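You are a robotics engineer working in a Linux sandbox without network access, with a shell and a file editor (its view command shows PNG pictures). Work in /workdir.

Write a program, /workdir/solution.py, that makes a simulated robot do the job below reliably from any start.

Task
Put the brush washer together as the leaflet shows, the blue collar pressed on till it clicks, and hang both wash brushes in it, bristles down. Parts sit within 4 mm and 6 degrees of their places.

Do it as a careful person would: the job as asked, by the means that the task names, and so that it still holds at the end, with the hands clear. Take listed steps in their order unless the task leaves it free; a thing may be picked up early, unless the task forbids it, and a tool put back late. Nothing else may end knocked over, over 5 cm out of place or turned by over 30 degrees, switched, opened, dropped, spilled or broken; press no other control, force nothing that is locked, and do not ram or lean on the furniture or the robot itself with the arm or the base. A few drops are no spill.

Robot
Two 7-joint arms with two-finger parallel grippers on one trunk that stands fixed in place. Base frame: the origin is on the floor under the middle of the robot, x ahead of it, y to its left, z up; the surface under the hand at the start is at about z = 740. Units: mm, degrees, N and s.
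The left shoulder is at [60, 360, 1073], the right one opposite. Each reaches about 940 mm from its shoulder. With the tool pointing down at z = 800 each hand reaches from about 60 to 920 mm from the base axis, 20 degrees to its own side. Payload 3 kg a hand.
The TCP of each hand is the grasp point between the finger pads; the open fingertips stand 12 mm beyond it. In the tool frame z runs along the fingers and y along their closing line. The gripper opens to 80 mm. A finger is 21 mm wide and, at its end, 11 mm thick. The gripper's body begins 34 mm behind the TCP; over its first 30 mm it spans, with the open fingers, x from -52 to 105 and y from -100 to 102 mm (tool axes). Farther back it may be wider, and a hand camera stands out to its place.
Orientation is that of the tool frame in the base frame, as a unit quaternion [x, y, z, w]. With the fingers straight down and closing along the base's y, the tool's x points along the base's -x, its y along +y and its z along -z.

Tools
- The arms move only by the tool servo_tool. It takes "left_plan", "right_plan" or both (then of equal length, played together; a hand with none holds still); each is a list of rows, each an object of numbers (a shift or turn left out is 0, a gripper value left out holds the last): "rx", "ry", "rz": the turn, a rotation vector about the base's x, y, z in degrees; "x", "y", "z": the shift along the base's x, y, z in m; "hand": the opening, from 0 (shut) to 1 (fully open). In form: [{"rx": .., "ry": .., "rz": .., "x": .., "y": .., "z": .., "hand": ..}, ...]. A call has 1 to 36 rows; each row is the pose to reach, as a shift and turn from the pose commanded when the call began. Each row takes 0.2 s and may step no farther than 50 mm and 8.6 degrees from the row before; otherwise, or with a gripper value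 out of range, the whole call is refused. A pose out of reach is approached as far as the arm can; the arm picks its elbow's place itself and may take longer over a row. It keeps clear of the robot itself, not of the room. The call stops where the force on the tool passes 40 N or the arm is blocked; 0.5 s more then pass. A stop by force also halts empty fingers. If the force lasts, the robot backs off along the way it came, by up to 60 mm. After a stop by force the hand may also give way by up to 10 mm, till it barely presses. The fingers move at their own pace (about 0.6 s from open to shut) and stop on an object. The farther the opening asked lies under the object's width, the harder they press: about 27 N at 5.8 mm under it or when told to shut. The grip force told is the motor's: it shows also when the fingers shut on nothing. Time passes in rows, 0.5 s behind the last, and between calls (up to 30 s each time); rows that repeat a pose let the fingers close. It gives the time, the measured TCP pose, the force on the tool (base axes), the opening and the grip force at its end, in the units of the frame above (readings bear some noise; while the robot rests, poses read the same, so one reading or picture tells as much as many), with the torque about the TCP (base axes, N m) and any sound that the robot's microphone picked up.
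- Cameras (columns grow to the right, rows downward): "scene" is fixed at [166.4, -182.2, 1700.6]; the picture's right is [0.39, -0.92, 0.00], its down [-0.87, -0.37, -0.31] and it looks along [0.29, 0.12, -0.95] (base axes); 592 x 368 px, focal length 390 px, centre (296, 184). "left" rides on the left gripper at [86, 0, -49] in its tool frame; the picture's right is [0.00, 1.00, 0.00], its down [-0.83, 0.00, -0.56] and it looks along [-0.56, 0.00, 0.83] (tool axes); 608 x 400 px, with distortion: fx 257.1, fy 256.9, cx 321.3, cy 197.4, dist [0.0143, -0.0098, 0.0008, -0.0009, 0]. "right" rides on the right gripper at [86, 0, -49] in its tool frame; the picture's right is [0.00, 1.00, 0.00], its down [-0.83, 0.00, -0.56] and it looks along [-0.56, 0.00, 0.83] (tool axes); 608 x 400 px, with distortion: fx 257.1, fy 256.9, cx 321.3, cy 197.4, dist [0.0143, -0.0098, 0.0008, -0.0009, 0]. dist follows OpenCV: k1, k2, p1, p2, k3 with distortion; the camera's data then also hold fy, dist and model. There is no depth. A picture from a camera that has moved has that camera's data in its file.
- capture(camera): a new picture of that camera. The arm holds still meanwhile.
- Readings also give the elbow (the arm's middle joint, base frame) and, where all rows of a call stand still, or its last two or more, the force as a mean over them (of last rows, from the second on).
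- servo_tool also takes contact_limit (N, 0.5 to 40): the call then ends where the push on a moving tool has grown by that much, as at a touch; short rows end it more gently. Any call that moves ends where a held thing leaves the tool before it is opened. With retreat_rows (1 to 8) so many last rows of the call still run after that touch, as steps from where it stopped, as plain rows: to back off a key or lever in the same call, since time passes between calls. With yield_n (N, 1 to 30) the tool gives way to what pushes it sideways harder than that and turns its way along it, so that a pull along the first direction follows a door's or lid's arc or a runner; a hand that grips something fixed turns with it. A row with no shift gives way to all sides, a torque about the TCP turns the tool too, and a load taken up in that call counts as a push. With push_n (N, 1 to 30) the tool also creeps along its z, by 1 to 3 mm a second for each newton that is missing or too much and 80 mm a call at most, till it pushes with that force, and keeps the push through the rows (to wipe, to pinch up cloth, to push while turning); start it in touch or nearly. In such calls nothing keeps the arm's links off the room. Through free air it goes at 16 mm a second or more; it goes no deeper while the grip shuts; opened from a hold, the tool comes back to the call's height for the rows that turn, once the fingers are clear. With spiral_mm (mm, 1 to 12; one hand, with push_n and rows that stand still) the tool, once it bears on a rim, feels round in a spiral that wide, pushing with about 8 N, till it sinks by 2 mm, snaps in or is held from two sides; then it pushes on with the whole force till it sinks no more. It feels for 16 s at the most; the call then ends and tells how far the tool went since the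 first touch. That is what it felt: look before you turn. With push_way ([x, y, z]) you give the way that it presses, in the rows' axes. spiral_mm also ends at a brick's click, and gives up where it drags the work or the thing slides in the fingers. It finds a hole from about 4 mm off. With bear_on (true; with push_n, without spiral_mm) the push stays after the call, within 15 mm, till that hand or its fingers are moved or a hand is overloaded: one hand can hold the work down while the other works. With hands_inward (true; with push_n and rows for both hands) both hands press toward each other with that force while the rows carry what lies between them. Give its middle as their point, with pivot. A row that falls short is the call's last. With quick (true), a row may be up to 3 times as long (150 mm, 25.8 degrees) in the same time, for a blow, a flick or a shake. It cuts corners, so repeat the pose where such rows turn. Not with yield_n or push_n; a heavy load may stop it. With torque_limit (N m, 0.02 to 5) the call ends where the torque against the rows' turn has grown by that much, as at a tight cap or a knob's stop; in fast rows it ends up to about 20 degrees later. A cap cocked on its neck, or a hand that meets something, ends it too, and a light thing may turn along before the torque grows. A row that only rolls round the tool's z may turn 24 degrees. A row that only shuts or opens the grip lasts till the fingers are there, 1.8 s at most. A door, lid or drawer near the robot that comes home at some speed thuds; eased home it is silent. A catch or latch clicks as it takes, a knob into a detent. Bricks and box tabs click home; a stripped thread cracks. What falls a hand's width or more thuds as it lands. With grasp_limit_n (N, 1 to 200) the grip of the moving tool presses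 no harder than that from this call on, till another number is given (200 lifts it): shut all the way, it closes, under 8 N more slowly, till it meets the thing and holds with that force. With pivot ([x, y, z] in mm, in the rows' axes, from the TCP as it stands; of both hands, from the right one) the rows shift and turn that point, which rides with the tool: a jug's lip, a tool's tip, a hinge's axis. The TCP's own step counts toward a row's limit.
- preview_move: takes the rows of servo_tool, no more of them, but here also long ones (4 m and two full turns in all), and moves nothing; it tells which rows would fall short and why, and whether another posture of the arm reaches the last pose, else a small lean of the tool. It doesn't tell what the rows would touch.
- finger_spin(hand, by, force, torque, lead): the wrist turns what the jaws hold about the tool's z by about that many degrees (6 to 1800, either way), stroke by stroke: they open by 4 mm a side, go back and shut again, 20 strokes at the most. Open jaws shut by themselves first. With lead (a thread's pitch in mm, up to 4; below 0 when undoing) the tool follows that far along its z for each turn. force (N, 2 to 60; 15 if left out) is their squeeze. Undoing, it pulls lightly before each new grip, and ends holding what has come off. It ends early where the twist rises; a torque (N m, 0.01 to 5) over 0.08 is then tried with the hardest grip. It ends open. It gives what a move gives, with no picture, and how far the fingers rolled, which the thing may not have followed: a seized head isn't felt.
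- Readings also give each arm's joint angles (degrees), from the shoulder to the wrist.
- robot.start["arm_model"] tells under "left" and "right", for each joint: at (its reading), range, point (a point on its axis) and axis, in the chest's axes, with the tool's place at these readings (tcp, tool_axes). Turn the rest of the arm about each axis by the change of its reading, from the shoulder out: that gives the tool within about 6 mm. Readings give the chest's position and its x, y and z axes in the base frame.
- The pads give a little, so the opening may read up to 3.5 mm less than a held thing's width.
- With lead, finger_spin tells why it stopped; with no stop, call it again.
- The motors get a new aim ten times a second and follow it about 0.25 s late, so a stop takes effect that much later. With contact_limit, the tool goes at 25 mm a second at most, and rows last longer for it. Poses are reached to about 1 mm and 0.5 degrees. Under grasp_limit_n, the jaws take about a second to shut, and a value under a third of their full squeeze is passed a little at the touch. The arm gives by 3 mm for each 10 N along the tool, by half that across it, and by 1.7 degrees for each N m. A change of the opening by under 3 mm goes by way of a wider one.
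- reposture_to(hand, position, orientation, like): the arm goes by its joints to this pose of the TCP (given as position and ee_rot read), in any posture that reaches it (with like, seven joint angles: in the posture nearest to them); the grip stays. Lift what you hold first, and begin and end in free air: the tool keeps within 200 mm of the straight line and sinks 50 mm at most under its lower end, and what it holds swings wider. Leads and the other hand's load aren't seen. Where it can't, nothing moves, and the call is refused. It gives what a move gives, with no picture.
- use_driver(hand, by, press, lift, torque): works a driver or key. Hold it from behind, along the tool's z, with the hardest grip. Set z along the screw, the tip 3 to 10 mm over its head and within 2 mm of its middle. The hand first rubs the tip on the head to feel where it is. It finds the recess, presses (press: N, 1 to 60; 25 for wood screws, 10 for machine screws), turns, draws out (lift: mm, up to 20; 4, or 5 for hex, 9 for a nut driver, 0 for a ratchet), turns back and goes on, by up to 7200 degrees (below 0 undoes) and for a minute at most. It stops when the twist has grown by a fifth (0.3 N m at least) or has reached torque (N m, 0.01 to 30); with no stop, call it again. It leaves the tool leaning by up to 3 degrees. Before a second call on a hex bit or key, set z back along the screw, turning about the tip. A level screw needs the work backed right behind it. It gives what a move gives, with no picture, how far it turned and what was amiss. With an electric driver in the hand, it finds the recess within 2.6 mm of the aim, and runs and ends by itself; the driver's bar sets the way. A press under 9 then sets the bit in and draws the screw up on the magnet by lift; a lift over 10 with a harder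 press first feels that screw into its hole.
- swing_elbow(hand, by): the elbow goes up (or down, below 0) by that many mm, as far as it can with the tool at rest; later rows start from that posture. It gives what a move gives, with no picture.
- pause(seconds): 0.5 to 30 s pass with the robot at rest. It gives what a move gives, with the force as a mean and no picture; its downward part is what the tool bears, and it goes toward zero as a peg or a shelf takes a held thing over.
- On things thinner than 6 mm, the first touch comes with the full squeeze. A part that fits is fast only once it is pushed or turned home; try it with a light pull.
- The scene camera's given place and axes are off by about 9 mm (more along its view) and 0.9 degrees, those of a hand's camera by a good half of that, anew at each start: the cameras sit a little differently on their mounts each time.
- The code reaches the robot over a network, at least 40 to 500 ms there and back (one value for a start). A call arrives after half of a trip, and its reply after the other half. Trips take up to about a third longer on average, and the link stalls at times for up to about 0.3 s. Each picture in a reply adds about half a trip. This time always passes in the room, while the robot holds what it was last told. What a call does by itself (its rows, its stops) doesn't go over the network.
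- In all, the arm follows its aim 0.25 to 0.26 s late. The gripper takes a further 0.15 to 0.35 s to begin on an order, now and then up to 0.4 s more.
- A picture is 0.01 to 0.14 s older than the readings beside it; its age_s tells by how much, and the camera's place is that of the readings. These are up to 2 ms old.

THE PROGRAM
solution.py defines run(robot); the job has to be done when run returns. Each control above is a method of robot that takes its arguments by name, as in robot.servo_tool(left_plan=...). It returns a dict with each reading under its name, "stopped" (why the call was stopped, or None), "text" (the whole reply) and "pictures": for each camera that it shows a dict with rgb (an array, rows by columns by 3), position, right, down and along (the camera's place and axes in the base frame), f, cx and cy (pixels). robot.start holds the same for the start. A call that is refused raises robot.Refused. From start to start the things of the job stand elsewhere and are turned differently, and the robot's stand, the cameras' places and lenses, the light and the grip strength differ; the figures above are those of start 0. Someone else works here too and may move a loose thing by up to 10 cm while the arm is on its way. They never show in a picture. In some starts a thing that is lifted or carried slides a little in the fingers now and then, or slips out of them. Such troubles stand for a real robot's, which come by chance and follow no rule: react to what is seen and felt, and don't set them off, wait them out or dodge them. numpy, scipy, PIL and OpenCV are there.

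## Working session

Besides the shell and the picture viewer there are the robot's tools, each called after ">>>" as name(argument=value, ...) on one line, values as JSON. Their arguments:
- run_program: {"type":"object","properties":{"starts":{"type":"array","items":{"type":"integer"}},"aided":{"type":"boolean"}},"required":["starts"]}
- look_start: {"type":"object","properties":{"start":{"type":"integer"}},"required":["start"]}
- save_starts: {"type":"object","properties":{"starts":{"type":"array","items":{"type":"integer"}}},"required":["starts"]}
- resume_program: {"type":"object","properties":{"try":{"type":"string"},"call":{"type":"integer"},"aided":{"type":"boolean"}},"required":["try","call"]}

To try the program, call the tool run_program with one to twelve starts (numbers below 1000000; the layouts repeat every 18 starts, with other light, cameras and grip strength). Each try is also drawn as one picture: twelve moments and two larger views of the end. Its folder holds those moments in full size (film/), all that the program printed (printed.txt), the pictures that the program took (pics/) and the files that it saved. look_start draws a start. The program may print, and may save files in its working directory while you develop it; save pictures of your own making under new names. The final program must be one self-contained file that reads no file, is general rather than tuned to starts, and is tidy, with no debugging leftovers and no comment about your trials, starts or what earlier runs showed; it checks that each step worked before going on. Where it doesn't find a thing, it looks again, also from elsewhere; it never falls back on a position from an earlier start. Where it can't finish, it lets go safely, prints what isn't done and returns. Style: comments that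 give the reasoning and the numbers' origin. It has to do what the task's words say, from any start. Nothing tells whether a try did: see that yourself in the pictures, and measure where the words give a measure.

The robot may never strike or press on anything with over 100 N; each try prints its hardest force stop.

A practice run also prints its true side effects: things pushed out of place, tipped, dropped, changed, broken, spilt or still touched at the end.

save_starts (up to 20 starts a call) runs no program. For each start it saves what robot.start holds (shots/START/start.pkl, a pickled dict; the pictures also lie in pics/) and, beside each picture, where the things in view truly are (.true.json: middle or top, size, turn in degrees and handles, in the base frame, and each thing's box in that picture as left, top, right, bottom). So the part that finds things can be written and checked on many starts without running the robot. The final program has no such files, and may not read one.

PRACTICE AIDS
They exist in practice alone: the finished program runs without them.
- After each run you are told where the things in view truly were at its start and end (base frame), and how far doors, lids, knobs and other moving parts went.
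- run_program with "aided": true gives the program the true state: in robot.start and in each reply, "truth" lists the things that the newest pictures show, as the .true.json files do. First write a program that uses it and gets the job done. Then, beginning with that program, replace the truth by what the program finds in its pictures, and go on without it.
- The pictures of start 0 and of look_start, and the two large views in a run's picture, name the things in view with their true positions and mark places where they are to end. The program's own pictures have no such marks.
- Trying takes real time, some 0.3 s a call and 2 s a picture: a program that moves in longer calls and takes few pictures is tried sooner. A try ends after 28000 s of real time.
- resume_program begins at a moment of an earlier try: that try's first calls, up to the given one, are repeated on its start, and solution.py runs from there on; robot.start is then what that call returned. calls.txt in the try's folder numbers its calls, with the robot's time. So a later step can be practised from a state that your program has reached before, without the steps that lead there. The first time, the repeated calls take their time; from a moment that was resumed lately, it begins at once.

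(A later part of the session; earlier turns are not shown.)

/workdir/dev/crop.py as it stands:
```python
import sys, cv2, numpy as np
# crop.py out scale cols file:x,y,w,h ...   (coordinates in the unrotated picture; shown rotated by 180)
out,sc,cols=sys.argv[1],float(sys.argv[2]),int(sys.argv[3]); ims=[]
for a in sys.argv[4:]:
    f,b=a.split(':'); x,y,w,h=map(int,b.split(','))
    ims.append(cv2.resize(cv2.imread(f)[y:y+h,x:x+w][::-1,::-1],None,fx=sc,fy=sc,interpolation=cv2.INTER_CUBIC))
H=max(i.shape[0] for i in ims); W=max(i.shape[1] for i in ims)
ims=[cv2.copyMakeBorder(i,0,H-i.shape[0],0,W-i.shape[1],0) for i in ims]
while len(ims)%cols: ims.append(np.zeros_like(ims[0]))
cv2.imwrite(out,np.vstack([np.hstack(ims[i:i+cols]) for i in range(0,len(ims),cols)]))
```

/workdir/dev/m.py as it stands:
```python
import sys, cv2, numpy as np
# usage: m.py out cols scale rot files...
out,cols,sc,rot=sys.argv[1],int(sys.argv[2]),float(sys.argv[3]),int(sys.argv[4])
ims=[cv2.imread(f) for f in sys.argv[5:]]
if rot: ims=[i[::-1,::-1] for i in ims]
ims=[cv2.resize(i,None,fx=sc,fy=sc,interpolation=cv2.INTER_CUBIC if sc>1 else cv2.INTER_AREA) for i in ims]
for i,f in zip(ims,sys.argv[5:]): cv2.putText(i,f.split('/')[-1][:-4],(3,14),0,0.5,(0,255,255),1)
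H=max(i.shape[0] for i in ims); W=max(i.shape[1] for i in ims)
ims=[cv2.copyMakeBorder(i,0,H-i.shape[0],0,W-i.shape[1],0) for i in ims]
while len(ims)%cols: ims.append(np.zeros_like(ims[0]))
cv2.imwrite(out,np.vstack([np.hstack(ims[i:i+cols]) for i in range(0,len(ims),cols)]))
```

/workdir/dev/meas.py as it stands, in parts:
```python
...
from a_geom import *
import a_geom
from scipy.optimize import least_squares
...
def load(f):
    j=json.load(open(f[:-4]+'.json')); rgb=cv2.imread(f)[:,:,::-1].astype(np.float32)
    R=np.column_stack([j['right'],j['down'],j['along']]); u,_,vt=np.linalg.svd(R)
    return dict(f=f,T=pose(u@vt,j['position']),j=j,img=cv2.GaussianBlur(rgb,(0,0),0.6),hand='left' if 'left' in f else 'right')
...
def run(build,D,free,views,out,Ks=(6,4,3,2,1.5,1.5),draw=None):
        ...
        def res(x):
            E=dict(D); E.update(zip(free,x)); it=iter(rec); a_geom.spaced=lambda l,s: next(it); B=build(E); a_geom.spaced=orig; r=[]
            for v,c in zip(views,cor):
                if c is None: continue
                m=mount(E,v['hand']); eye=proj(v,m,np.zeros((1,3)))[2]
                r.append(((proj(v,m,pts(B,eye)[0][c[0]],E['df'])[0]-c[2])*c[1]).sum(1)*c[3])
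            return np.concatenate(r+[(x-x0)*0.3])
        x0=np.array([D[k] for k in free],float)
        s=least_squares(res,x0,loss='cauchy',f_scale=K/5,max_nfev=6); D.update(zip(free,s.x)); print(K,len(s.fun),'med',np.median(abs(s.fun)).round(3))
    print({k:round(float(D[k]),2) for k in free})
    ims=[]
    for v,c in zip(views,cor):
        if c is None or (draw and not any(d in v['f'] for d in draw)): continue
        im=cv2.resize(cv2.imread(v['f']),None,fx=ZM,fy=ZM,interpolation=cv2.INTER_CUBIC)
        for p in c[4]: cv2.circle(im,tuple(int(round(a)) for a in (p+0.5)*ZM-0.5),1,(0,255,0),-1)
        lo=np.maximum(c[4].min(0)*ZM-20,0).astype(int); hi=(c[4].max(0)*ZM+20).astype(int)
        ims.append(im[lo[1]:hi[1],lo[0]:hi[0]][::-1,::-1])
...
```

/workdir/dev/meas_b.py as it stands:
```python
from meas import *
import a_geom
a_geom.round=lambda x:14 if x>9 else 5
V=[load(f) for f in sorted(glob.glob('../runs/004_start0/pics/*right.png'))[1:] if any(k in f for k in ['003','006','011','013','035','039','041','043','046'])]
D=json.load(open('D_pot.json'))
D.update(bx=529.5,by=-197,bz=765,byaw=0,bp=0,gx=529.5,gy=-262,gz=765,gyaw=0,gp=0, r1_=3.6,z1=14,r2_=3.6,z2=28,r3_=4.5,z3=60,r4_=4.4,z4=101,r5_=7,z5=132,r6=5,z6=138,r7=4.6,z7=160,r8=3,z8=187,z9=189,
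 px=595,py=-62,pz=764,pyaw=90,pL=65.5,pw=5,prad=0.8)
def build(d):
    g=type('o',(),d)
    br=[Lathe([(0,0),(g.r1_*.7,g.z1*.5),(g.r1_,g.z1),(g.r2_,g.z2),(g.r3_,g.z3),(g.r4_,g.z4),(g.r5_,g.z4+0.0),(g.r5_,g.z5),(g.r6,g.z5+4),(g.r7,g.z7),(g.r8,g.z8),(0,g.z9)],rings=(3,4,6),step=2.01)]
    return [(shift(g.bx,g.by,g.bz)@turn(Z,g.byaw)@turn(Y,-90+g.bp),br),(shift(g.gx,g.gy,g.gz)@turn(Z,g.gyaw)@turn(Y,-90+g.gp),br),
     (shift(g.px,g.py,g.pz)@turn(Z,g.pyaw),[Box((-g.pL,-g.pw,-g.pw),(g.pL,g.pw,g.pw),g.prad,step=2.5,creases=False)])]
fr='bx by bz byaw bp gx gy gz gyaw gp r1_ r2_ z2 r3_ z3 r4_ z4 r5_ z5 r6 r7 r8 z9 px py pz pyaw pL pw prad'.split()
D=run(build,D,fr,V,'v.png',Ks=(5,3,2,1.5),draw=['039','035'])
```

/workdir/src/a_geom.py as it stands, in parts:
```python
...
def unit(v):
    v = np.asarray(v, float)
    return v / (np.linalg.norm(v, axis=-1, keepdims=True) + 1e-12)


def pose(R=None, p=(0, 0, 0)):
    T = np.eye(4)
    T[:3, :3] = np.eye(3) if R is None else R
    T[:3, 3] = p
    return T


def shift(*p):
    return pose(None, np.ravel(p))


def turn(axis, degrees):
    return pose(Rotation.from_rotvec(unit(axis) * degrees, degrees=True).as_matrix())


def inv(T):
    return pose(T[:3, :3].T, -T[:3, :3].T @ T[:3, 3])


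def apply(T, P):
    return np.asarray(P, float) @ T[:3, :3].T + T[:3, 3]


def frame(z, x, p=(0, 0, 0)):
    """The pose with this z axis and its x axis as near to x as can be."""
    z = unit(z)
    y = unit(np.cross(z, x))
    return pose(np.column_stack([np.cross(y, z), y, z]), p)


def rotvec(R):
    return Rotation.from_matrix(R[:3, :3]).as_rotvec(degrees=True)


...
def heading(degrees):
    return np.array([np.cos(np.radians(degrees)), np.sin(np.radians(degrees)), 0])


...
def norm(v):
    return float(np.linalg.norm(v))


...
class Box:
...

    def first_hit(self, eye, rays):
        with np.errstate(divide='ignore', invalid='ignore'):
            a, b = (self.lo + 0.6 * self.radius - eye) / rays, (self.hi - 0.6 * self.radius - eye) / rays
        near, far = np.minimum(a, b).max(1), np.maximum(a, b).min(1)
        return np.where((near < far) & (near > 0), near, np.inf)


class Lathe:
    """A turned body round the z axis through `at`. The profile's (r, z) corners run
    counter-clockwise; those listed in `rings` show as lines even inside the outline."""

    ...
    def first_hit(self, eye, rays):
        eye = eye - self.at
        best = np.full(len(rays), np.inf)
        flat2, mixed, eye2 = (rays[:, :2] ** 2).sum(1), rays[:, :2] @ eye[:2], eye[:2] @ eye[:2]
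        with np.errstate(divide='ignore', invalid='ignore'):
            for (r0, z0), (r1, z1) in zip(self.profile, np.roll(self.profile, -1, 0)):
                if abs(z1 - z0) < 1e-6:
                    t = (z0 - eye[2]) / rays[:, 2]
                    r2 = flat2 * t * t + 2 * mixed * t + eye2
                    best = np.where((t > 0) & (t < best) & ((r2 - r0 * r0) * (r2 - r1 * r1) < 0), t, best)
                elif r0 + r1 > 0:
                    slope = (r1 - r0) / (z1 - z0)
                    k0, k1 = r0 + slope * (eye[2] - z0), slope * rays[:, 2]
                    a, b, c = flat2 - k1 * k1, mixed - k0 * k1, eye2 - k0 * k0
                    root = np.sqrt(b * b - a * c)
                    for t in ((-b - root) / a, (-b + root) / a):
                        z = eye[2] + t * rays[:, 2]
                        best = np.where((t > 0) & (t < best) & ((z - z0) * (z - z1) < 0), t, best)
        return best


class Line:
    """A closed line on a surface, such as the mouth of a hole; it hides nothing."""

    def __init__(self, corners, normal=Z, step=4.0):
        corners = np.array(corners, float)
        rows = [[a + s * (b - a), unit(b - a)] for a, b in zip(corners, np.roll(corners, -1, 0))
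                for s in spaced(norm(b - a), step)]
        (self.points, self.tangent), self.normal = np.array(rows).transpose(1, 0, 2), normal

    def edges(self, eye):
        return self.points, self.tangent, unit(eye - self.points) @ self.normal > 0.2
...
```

View /workdir/dev/v2.png

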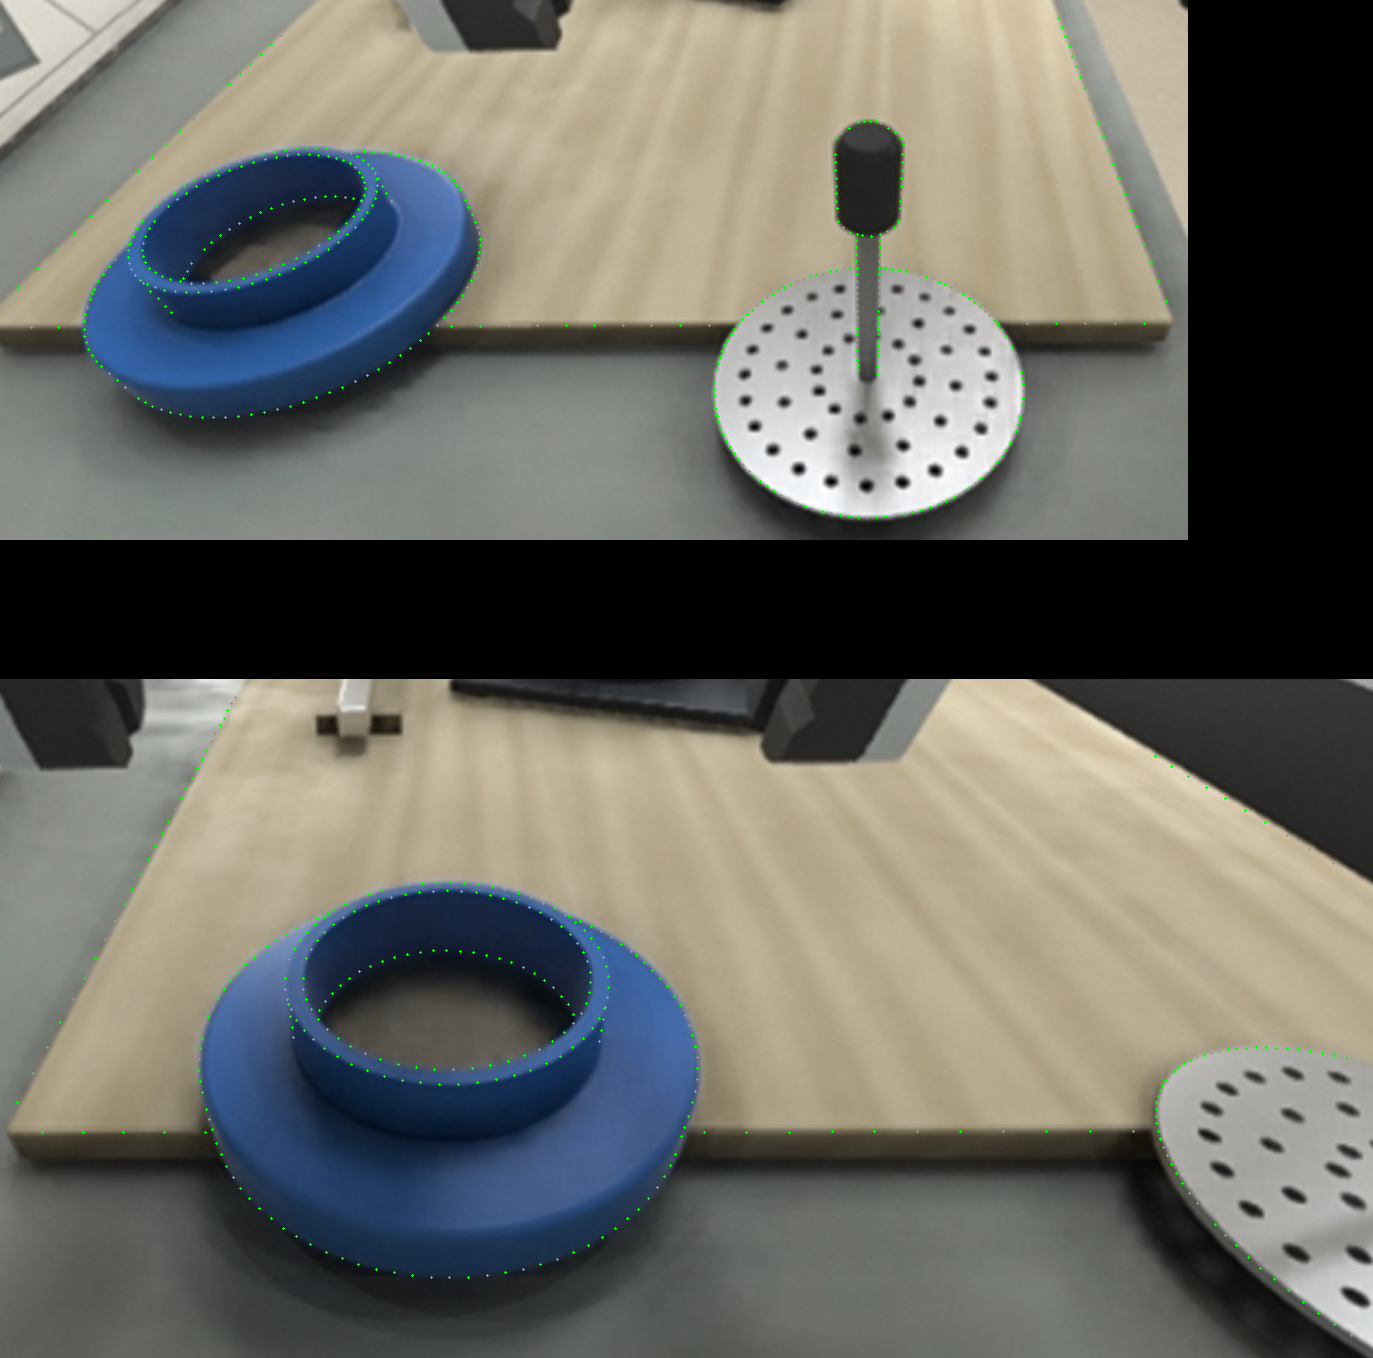

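```bash
cd /workdir/dev; sed -i 's/(g.r8,g.z8)/(g.r8,g.z9-2)/' meas_b.py; cat > meas_f.py <<'E'
from meas import *
import meas
meas.ZM=1
D=json.load(open('D_pot.json'))
V=[load(f) for f in sorted(glob.glob('../runs/003_start0/pics/*right.png'))[1:]+['../runs/004_start0/pics/%s_right.png'%k for k in ['017','022','024','008']]]
D.update(fx=736,fy=-93,fz=742,fyaw=5,lean=25,fw=210,fh=290)
def build(d):
    g=type('o',(),d)
    return [(shift(g.fx,g.fy,g.fz)@turn(Z,g.fyaw)@turn(Y,g.lean),[Line([(0,-g.fw,0),(0,g.fw,0),(0,g.fw,g.fh),(0,-g.fw,g.fh)],normal=-X,step=8)])]
D=run(build,D,'fx fy fz fyaw lean fw fh'.split(),V,'v2.png',Ks=(25,15,9,5,3,2))
E
(python3 meas_b.py > b.log 2>&1 &  python3 meas_f.py > l.log 2>&1; wait); tail -n 2 b.log l.log; python3 -c "
import cv2,numpy as np
o=[]
for f in ['v2.png','v.png']:
    i=cv2.imread(f); print(i.shape); s=1200/i.shape[1]; o.append(cv2.resize(i,(1200,int(i.shape[0]*s)),interpolation=cv2.INTER_AREA)[:600])
cv2.imwrite('v.png',np.vstack(o))"
```

```text
==> b.log <==
                        ~~~~~~~~~~~~~^^^^^^
IndexError: index 822 is out of bounds for axis 0 with size 820

==> l.log <==
2 478 med 0.134
{'fx': 736.64, 'fy': -94.82, 'fz': 744.9, 'fyaw': 5.2, 'lean': 30.08, 'fw': 210.29, 'fh': 300.77}
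(1580, 1824, 3)[ WARN:0@0.116] global loadsave.cpp:275 findDecoder imread_('v.png'): can't open/read file: check file path/integrity
Traceback (most recent call last):
  File "<string>", line 5, in <module>
    i=cv2.imread(f); print(i.shape); s=1200/i.shape[1]; o.append(cv2.resize(i,(1200,int(i.shape[0]*s)),interpolation=cv2.INTER_AREA)[:600])
                           ^^^^^^^
AttributeError: 'NoneType' object has no attribute 'shape'
```

View /workdir/dev/v.png

```text
The path /workdir/dev/v.png does not exist. Please provide a valid path.
```

```bash
cd /workdir/dev; sed -i 's/max_nfev=6)/max_nfev=6,bounds=(x0-BD,x0+BD))/; s/^ZM=3/ZM=3; BD=100/' meas.py; sed -i 's/^import a_geom/import a_geom,meas; meas.BD=1.2/; s/Ks=(5,3,2,1.5)/Ks=(5,4,3,2,1.5)/' meas_b.py; python3 meas_b.py 2>&1 | tail -n 2;  python3 -c "
import cv2,numpy as np
i=cv2.imread('v.png'); s=1200/i.shape[1]; print(i.shape); cv2.imwrite('v.png',cv2.resize(i,(1200,int(i.shape[0]*s)),interpolation=cv2.INTER_AREA)[:1300])"
```

```text
1.5 3518 med 0.206
{'bx': 529.96, 'by': -198.09, 'bz': 765.11, 'byaw': -0.16, 'bp': 0.07, 'gx': 529.73, 'gy': -263.0, 'gz': 765.33, 'gyaw': -0.2, 'gp': 0.02, 'r1_': 3.47, 'r2_': 3.72, 'z2': 27.31, 'r3_': 4.28, 'z3': 59.41, 'r4_': 4.3, 'z4': 99.34, 'r5_': 7.03, 'z5': 131.54, 'r6': 4.56, 'r7': 4.25, 'r8': 2.69, 'z9': 188.68, 'px': 595.91, 'py': -62.38, 'pz': 763.73, 'pyaw': 89.81, 'pL': 65.16, 'pw': 5.02, 'prad': -0.0}
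(1714, 995, 3)
```

View /workdir/dev/v.png

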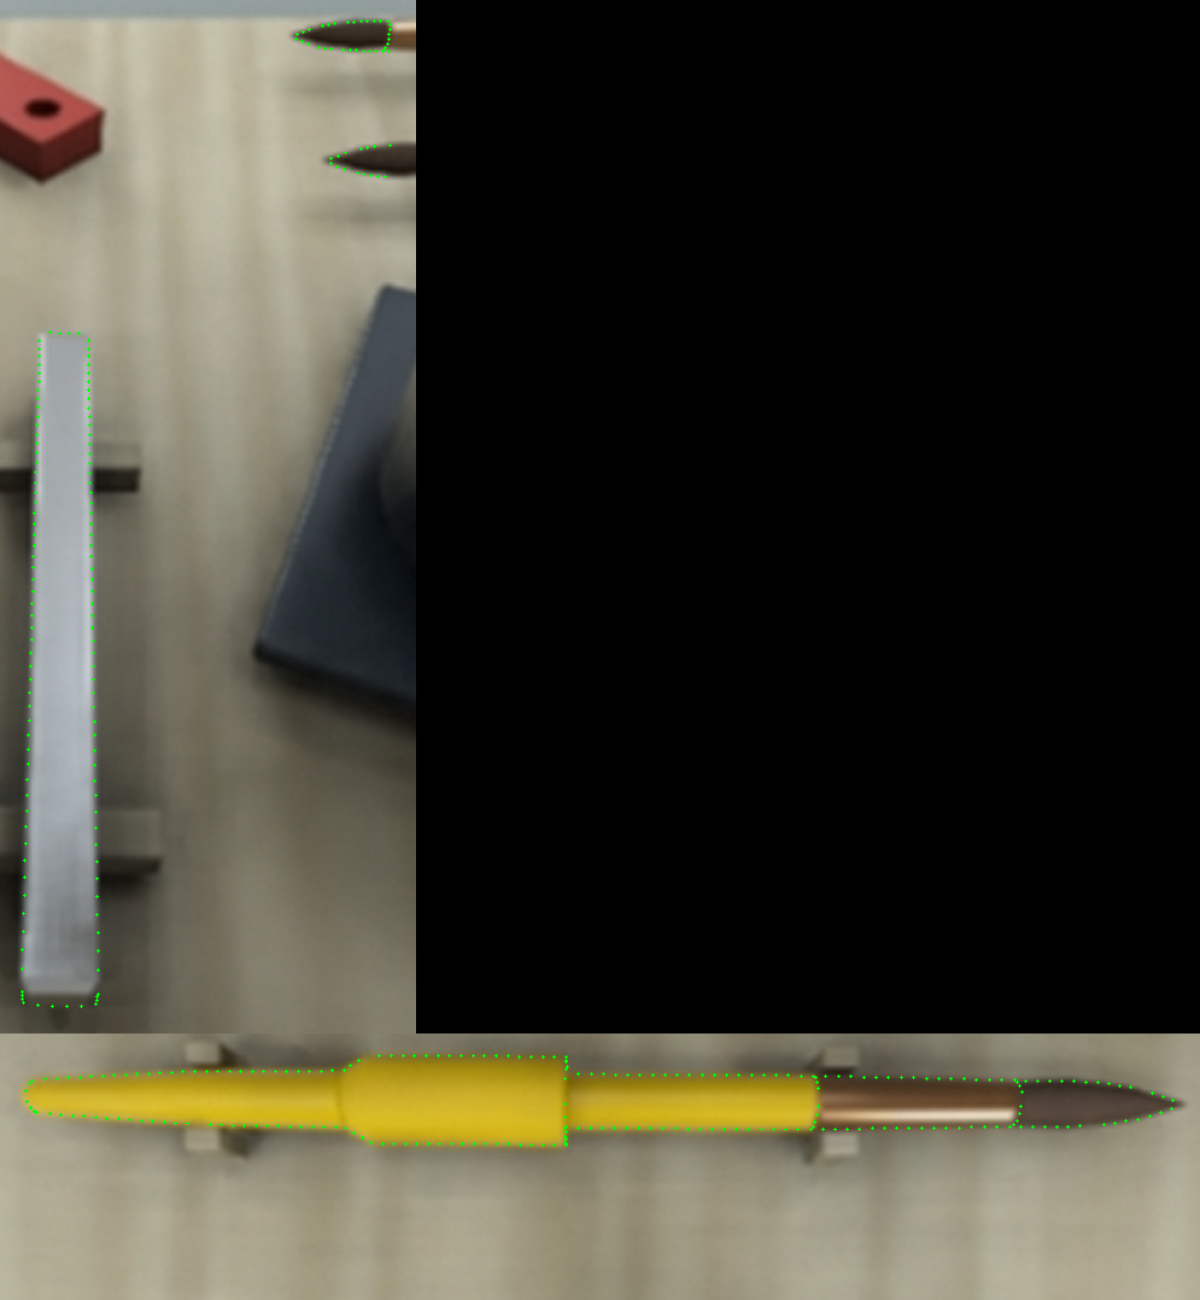

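```bash
cd /workdir/dev; cat > nz.py <<'E'
import sys,pickle; sys.path.insert(0,'../src')
from a_geom import *
o=[]
for s in range(18):
    d=pickle.load(open(f'../shots/{s}/start.pkl','rb'))
    for h in ('left','right'):
        p=d['pictures'][h]; T=pose(Rotation.from_quat(d[h+'_ee_rot']).as_matrix(),d[h+'_position'])
        C=pose(np.column_stack([p['right'],p['down'],p['along']]),p['position'])
        M=inv(T)@C; o.append(np.r_[M[:3,3],M[:3,2],M[:3,0],p['f'],p['fy'],p['cx'],p['cy'],p['dist'][:2]])
o=np.array(o); np.set_printoptions(suppress=True,precision=4,linewidth=150); print(o[::2].mean(0),o[1::2].mean(0),o.std(0),sep='\n')
E
python3 nz.py; cat > hands.py <<'E'
import pickle,cv2,numpy as np
ims=[]
for s in range(18):
    d=pickle.load(open(f'../shots/{s}/start.pkl','rb'))
    im=d['pictures']['right' if s%2 else 'left']['rgb'][::-1,::-1,::-1]
    ims.append(cv2.resize(im,None,fx=.5,fy=.5,interpolation=cv2.INTER_AREA))
cv2.imwrite('v.png',np.vstack([np.hstack(ims[i:i+6]) for i in (0,6,12)]))
E
python3 hands.py
```

```text
[ 85.8667   0.0134 -48.4333  -0.5623   0.0002   0.8269   0.0004   1.       0.0001 257.1    256.9    321.3    197.4      0.0143  -0.0098]
[ 86.0111   0.0333 -48.9833  -0.5622   0.0004   0.827    0.0007   1.      -0.     257.1    256.9    321.3    197.4      0.0143  -0.0098]
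[0.5397 0.5003 0.4669 0.0007 0.001  0.0005 0.0009 0.     0.0011 0.     0.     0.     0.     0.     0.    ]
```

View /workdir/dev/v.png

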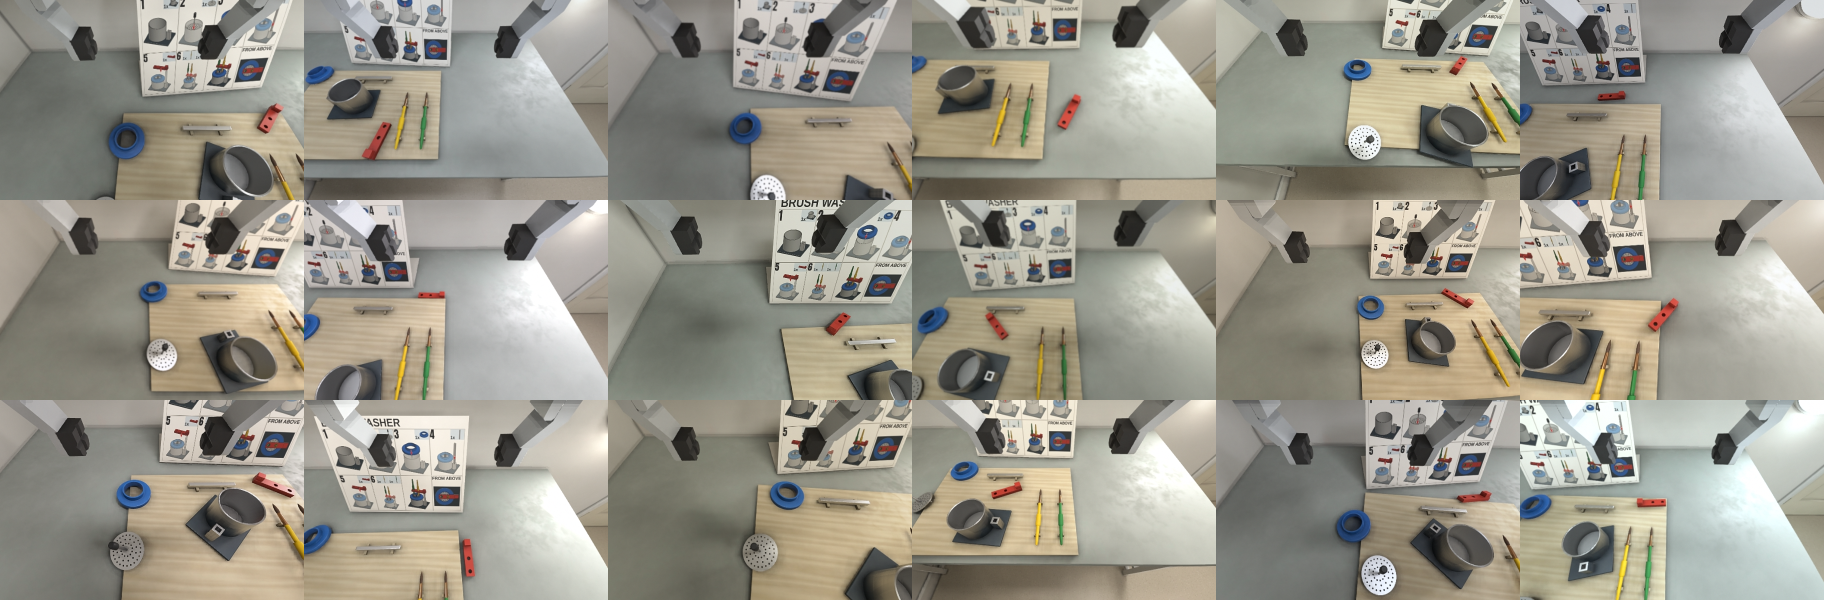

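```bash
cd /workdir
python3 - <<'E'
s=open('/workdir/src/a_geom.py').read()
s=s.replace('''        return np.where((near < far) & (near > 0), near, np.inf)
''','''        return np.where((near < far) & (near > 0), near, np.inf)

    def distance(self, P):
        d = np.maximum(self.lo - P, P - self.hi)
        return np.linalg.norm(np.maximum(d, 0), axis=1) + np.minimum(d.max(1), 0)
''')
s=s.replace('''        return best

''','''        return best

    def distance(self, P):
        P = P - self.at
        Q = np.column_stack([np.hypot(P[:, 0], P[:, 1]), P[:, 2]])[:, None] - self.profile
        d = np.roll(self.profile, -1, 0) - self.profile
        along = np.clip((Q * d).sum(2) / (d * d).sum(1), 0, 1)
        gap = np.linalg.norm(Q - along[..., None] * d, axis=2).min(1)
        share = Q[..., 1] / (d[:, 1] + 1e-12)
        inside = ((share >= 0) & (share < 1) & (share * d[:, 0] > Q[..., 0])).sum(1) % 2
        return np.where(inside, -gap, gap)

''',1)
s=s.replace('''    def first_hit(self, eye, rays):
        return np.full(len(rays), np.inf)
''','''    def first_hit(self, eye, rays):
        return np.full(len(rays), np.inf)

    def distance(self, P):
        return np.full(len(P), np.inf)
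''')
open('/workdir/src/a_geom.py','w').write(s)
E
cat > src/d_arm.py <<'E'


# ------------------------------------------------------------------ the arms

DOWN = frame(-Z, -X)        # fingers straight down, camera toward the robot
MOUNT = frame((-0.5623, 0, 0.8269), Y, (86, 0, -48.7))      # the hand camera in the tool frame, as stated


def hand_balls(gap):
    """The hand as balls (x, y, z, radius) in the tool frame, from the stated sizes and its pictures."""
    balls = []
    for side in (1, -1):
        for z, out, thick, wide in ((9, 3, 3, 7.5), (3, 3, 3, 7.5), (-4, 3, 3, 7.5), (9, 9, 3, 7.5), (3, 9.5, 3, 7.5),
                                    (-4, 10, 3, 7.5), (-11, 10, 4, 6.5), (-19, 15, 5, 5.5), (-28, 20, 6, 4.5)):
            balls += [(x, side * (gap / 2 + out), z, thick) for x in (-wide, 0, wide)]
    for y in np.linspace(-88, 88, 13):
        wide = 8 if abs(y) > 70 else 12
        balls += [(x, y, z, 14) for x, z in ((-wide + 2, -49), (wide - 2, -49), (-wide - 3, -72), (wide + 3, -72),
                                             (-wide - 6, -95), (wide + 6, -95))]
        balls.append((0, y, -112, 14))
    balls += [(x, y, z, 5) for x in (-47, -36) for y in (-11, 0, 11) for z in (-41, -55, -68)]     # the box at its back
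    balls += [(89, y, -53, 17) for y in (-4, 4)] + [(x, 0, -52 - 0.47 * (95 - x), 8) for x in (35, 50, 65)]  # the camera
    balls += [(0, 0, -135, 48), (45, -45, -132, 28), (0, 0, -195, 55), (0, 0, -250, 55)]
    return np.array(balls, float)


class Chain:
    """One arm's joints, from robot.start['arm_model']."""

    EASY = np.array([5, -10, 0, 130, 0, 60, -45.0])         # a posture with the elbow up, as the arms start
    SPAN = np.array([70, 90, 45, 90, 130, 130, 350.0])      # how readily each joint may leave it

    def __init__(self, model, chest):
        self.zero = np.array(model['at'], float)
        self.low, self.high = np.array(model['range'], float).T
        self.points = apply(chest, model['point'])
        self.axes = unit(np.array(model['axis']) @ chest[:3, :3].T)
        x, _, z = np.array(model['tool_axes'], float)
        self.tool = chest @ frame(z, x, model['tcp'])

    def forward(self, q):
        """For rows of joint angles: the tool's poses, and the joints' places and axes."""
        q = np.radians(np.atleast_2d(q) - self.zero)
        T, places, axes = np.tile(np.eye(4), (len(q), 1, 1)), [], []
        for i in range(7):
            places.append(T[:, :3, :3] @ self.points[i] + T[:, :3, 3])
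            axes.append(T[:, :3, :3] @ self.axes[i])
            K = np.cross(np.eye(3), self.axes[i])
            R = np.eye(3) + np.sin(q[:, i, None, None]) * K + (1 - np.cos(q[:, i, None, None])) * (K @ K)
            joint = np.tile(np.eye(4), (len(q), 1, 1))
            joint[:, :3, :3], joint[:, :3, 3] = R, self.points[i] - R @ self.points[i]
            T = T @ joint
        return T @ self.tool, np.stack(places, 1), np.stack(axes, 1)

    def balls(self, q):
        """The arm's links between shoulder and wrist as balls, for each row of joint angles."""
        _, at, axes = self.forward(q)
        bend = at[:, 3] + 82 * unit(np.cross(axes[:, 3], axes[:, 4])) * np.sign(
            ((at[:, 4] - at[:, 3]) * np.cross(axes[:, 3], axes[:, 4])).sum(1, keepdims=True))
        centres = [at[:, 1] + s * (at[:, 2] - at[:, 1]) for s in (0, 0.35, 0.7)] + [at[:, 3]]
        centres += [bend + s * (at[:, 4] - bend) for s in (0.25, 0.45, 0.65, 0.85, 1)]
        radii = np.broadcast_to(np.array([100, 80, 80, 100, 75, 70, 75, 80, 75.0])[:, None], (len(at), 9, 1))
        return np.concatenate([np.stack(centres, 1), radii], 2)

    def strain(self, q):
        """How awkward postures are, and its slope: far from the easy one, or near a joint's end."""
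        under, over = np.maximum(self.low + 30 - q, 0) / 18, np.maximum(q - self.high + 30, 0) / 18
        away = (q - self.EASY) / self.SPAN
        return (away ** 2 + under ** 2 + over ** 2).sum(-1), 2 * away / self.SPAN + (over - under) / 9

    def solve(self, goals, seeds, relax=True):
        """Joint angles for each goal pose, starting from its seed, and their cost (inf if out of reach)."""
        goals, q = np.asarray(goals), np.array(seeds, float)
        for step in range(60 if relax else 12):
            T, at, axes = self.forward(q)
            # Turns are weighed by a lever of 300 mm so that they compare with shifts.
            J = np.concatenate([np.cross(axes, T[:, None, :3, 3] - at) / 300, axes], 2).transpose(0, 2, 1)
            miss = np.hstack([(goals[:, :3, 3] - T[:, :3, 3]) / 300, Rotation.from_matrix(
                goals[:, :3, :3] @ T[:, :3, :3].transpose(0, 2, 1)).as_rotvec()])
            JJ = J @ J.transpose(0, 2, 1)
            back = J.transpose(0, 2, 1) @ np.linalg.inv(JJ + 1e-3 * np.eye(6))
            dq = np.degrees(back @ miss[..., None])[..., 0]
            if relax and step < 52:
                dq -= 150 * ((np.eye(7) - back @ J) @ self.strain(q)[1][..., None])[..., 0]
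            dq /= np.maximum(1, np.abs(dq).max(1, keepdims=True) / 20)
            q = np.clip(q + dq, self.low + 6, self.high - 6)
        # Near a singular posture small corrections of the tool would take large joint moves.
        cost = self.strain(q)[0] + (0.15 / np.sqrt(np.linalg.eigvalsh(JJ)[:, 0] + 1e-9)) ** 2
        return q, np.where(np.linalg.norm(miss, axis=1) < 0.004, cost, np.inf)

    def postures(self, goals):
        """The easiest posture for each goal and its cost."""
        seeds = np.array([self.EASY + (0, 0, 0, 0, a, 0, b) for a in (-50, 50) for b in (-110, 0, 110)])
        q, cost = self.solve(np.repeat(goals, len(seeds), 0), np.tile(seeds, (len(goals), 1)))
        q, cost = q.reshape(len(goals), -1, 7), cost.reshape(len(goals), -1)
        return q[np.arange(len(goals)), cost.argmin(1)], cost.min(1)


def between(A, B, share):
    """The pose so far along the straight way from A to B."""
    R = Rotation.from_rotvec(share * rotvec(B @ inv(A)), degrees=True).as_matrix() @ A[:3, :3]
    return pose(R, A[:3, 3] + share * (B[:3, 3] - A[:3, 3]))


def apart(A, B):
    return norm(A[:3, 3] - B[:3, 3]), norm(rotvec(A @ inv(B)))


def paced(way, step, swing=7.5):
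    """Poses along a way, at most `step` mm and `swing` degrees apart, easing in and out."""
    lengths = [max(d / step, a / swing, 1e-6) for d, a in (apart(A, B) for A, B in zip(way, way[1:]))]
    marks = np.r_[0, np.cumsum(lengths)]
    count = int(np.ceil(marks[-1])) + (2 if marks[-1] > 0.3 else 0)
    speed = np.minimum(1, np.minimum(np.arange(count) + 1, count - np.arange(count)) / 3 + 0.17)
    index = np.interp(np.cumsum(speed) / speed.sum() * marks[-1], marks, np.arange(len(way)))
    return [between(way[min(int(i), len(way) - 2)], way[min(int(i), len(way) - 2) + 1], i - min(int(i), len(way) - 2))
            for i in index]
E
cat > dev/x_arm.py <<'E'


class Arm:
    def __init__(s,robot,h):
        s.r=robot; s.h=h; d=robot.start
        s.chain=Chain(d['arm_model'][h],pose(np.array(d['chest axes']).T,d['chest position'])); s.read(d); s.log=[]
    def read(s,d):
        s.d=d; s.T=pose(Rotation.from_quat(d[s.h+'_ee_rot']).as_matrix(),d[s.h+'_position']); s.q=np.array(d[s.h+'_joint angles']); s.gap=d[s.h+'_finger_gap']; s.F=np.array(d[s.h+'_force'])
    def play(s,poses,hand=None,ref=None,**kw):
        ref=s.T if ref is None else ref; poses=list(poses)
        while poses:
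            rows=[]
            while poses and len(rows)<36 and apart(poses[0],ref)[1]<165:
                P=poses.pop(0); rows.append(dict(zip(('x','y','z','rx','ry','rz'),map(float,np.r_[(P[:3,3]-ref[:3,3])/1000,rotvec(P@inv(ref))]))))
                if hand is not None: rows[-1]['hand']=hand
            ref=P; s.read(s.r.servo_tool(**{s.h+'_plan':rows},**kw))
            if s.d['stopped']: print('  stopped:',s.d['stopped']); break
        return s.d
    def line(s,T,step=30,still=1,**kw): return s.play(paced([s.T,T],step)+[T]*still,**kw)
    def goto(s,T,**kw):
        q,c=s.chain.postures([T]); q=q[0]
        assert np.isfinite(c[0]),'unreachable'
        W=s.chain.forward(np.linspace(s.q,q,21))[0]; W[0]=s.T; W[-1]=T
        s.play(paced(W,45)+[T]*2,**kw)
        print(s.h,'goto',T[:3,3].round(),'cost %.1f'%c[0],'q',q.round(),'got',s.q.round(),'miss %.1f %.1f'%apart(s.T,T),'fk %.1f %.1f'%apart(s.T,s.chain.forward(s.q)[0][0]),'t',s.d['clock'])
    def grip(s,mm,**kw): s.play([s.T]*3,hand=mm/80,**kw); print('  grip',mm,'->',s.gap,s.d[s.h+'_grasp_force'])
    def shot(s,tag=''):
        d=s.r.capture(camera=s.h); p=d['pictures'][s.h]
        s.log.append(dict(tag=tag,pic=p,hand=s.h,T=s.T.copy(),gap=s.gap,truth=d.get('truth'))); return p
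def looking(target,yaw,tilt,dist,roll=0):
    T=turn(Z,yaw)@turn(Y,tilt)@turn(X,roll)@DOWN; C=T@MOUNT
    return shift(np.array(target)-C[:3,2]*dist-C[:3,3])@T
np.set_printoptions(suppress=True,linewidth=160)
E
cat src/a_geom.py src/d_arm.py dev/x_arm.py - > solution.py <<'E'
import pickle
def run(robot):
    T={t['name']:t for t in robot.start['truth']}
    L=Arm(robot,'left'); R=Arm(robot,'right')
    pot=np.array(T['washer pot']['centre'])-11.5*heading(T['washer pot']['yaw'])
    for A,y in ((L,230),(R,-170)):
        A.goto(shift(430,y,1080)@DOWN,hand=1); A.shot('A')
        A.goto(shift(480,y,1060)@turn(Y,28)@DOWN); A.shot('B')
        A.goto(shift(330,400*np.sign(y),1100)@DOWN)
    for A,s in ((L,-1),(R,1)):
        for yaw,tilt,dist,roll in ((0,0,260,0),(0,30,200,0),(55*s,-15,200,0),(100*s,0,190,0),(-50*s,0,190,0),(0,0,200,-25*s)):
            A.goto(looking(pot,yaw,tilt,dist,roll)); A.shot('pot')
        T0=A.T.copy()
        for i in range(3):
            for d in (3,-3):
                A.play([shift(d,0,0)@A.T]*3); p=A.shot('rep'); print(A.T[:3,3],p['position'],(inv(A.T)@np.r_[p['position'],1])[:3].round(2))
        A.goto(shift(330,-400*s,1100)@DOWN)
    pickle.dump(dict(log=L.log+R.log,truth=T,start={k:v for k,v in robot.start.items()}),open('log.pkl','wb'))
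E
```

```text
(no output)
```

>>> run_program(starts=[2], aided=true)

```text
start 2: the program ran to its end; ended at 108 s after 60 calls; force stops 0; side effects: none; picture: runs/006_start2/film.png
truly, at the start (base frame, mm): washer pot middle [435.0, -13.0, 789.0], turned -30.0 degrees; scrub sieve middle [479.0, 200.0, 793.0], turned 123.0 degrees; square post middle [660.0, 5.0, 764.0], turned -13.0 degrees; brush hanger middle [504.0, -287.0, 759.0], turned -73.0 degrees; green wash brush middle [504.0, -199.0, 765.0], turned -89.0 degrees; yellow wash brush middle [503.0, -134.0, 765.0], turned -89.0 degrees; splash collar middle [642.0, 255.0, 761.0], turned 132.0 degrees; brush washer board middle [550.0, -2.0, 753.0], turned -89.0 degrees; brush washer leaflet middle [870.0, 84.0, 873.0], turned -99.0 degrees
truly, at the end (base frame, mm): washer pot middle [435.0, -13.0, 789.0], turned -30.0 degrees; scrub sieve middle [479.0, 200.0, 793.0], turned 123.0 degrees; square post middle [660.0, 5.0, 764.0], turned -13.0 degrees; brush hanger middle [504.0, -287.0, 759.0], turned -73.0 degrees; green wash brush middle [504.0, -199.0, 765.0], turned -89.0 degrees; yellow wash brush middle [503.0, -134.0, 765.0], turned -89.0 degrees; splash collar middle [642.0, 255.0, 761.0], turned 132.0 degrees
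7 q [ 34.   1.  12. 154.  13.  10. -22.] got [  4.   2.  40. 153.   6.  10. -17.] miss 2.1 0.3 fk 0.5 0.2 t 31.3
left goto [429.  13. 897.] cost 0.4 q [ 32.   9.  11. 136.  -3.  35. -55.] got [  3.  11.  39. 136. -12.  36. -49.] miss 1.9 0.4 fk 0.5 0.1 t 35.1
left goto [412. -23. 897.] cost 1.0 q [ 45.  11.   3. 133.  -1.  36.  98.] got [ 27.  12.  20. 133.  -7.  36. 102.] miss 1.3 0.1 fk 0.4 0.2 t 41.6
left goto [399. -57. 895.] cost 0.8 q [ 44.  23.  12. 112. -20.  67.  68.] got [ 32.  25.  25. 112. -25.  69.  71.] miss 0.9 0.2 fk 0.8 0.1 t 45.7
[400.8 -57.2 895.8] [314.8 -78.5 939.5] [ 85.88  -0.91 -48.81]
[398.3 -58.1 894.4] [312.6 -79.4 938.4] [ 85.58  -0.78 -49.08]
[401.2 -57.7 894.4] [315.6 -78.9 938.5] [ 85.5   -0.48 -49.1 ]
[398.4 -57.6 895.5] [312.4 -78.7 939.1] [ 85.88  -0.77 -48.64]
[400.7 -57.9 895.5] [314.8 -78.9 939.2] [ 85.78  -0.64 -48.69]
[398.2 -57.6 896.6] [312.4 -78.4 940.3] [ 85.68  -0.45 -48.6 ]
left goto [ 330.  400. 1100.] cost 1.1 q [ -4. -54.  -4. 159.  -3.  75.  -5.] got [  6. -56. -12. 159. -10.  76.   2.] miss 1.4 0.3 fk 0.4 0.2 t 63.8
right goto [365.  -7. 955.] cost 0.5 q [ 36.  -4.  13. 142.   1.  42.  48.] got [ 16.  -5.  33. 142.   4.  42.  47.] miss 2.7 0.3 fk 1.0 0.1 t 67.8
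right goto [460.  -7. 903.] cost 0.5 q [ 28.  24.   9. 110.  15.  71.  29.] got [ 11.  26.  27. 111.   7.  70.  34.] miss 1.5 0.5 fk 0.5 0.1 t 71.0
right goto [393. -53. 895.] cost 1.9 q [ 33.   0.  11. 155.  16.  10. -26.] got [  5.   0.  39. 155.  14.  10. -24.] miss 0.9 0.4 fk 0.4 0.1 t 75.5
right goto [429. -28. 897.] cost 0.4 q [ 31.   8.  11. 138.  -3.  34. -56.] got [  5.  10.  36. 138. -10.  34. -51.] miss 1.8 0.5 fk 0.9 0.2 t 79.3
right goto [412.   9. 897.] cost 0.9 q [ 42.   9.   4. 135.  -1.  35.  97.] got [ 26.  10.  20. 135.  -6.  35. 100.] miss 1.1 0.3 fk 0.8 0.1 t 86.0
right goto [399.  42. 895.] cost 0.8 q [ 43.  22.  12. 115. -20.  66.  67.] got [ 33.  22.  23. 115. -24.  67.  70.] miss 1.3 0.3 fk 0.8 0.1 t 90.1
[400.6  41.2 895.1] [315.4  62.  939.2] [ 85.15  -0.   -48.85]
[398.5  41.4 895.2] [313.2  62.4 939.2] [ 85.25   0.22 -48.84]
[401.4  41.  895.1] [316.1  62.  939.4] [ 85.25   0.09 -49.12]
[398.3  40.9 895.1] [313.   62.  939.3] [ 85.25   0.23 -49.07]
[401.8  41.3 895.4] [316.3  62.3 939.4] [ 85.45   0.22 -48.84]
[398.9  41.4 895.5] [313.5  62.  939.4] [ 85.35  -0.1  -48.59]
right goto [ 330. -400. 1100.] cost 1.1 q [ -4. -54.  -4. 159.  -3.  75.  -5.] got [  6. -56. -12. 159. -10.  76.   2.] miss 2.0 0.1 fk 0.4 0.1 t 108.2
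```

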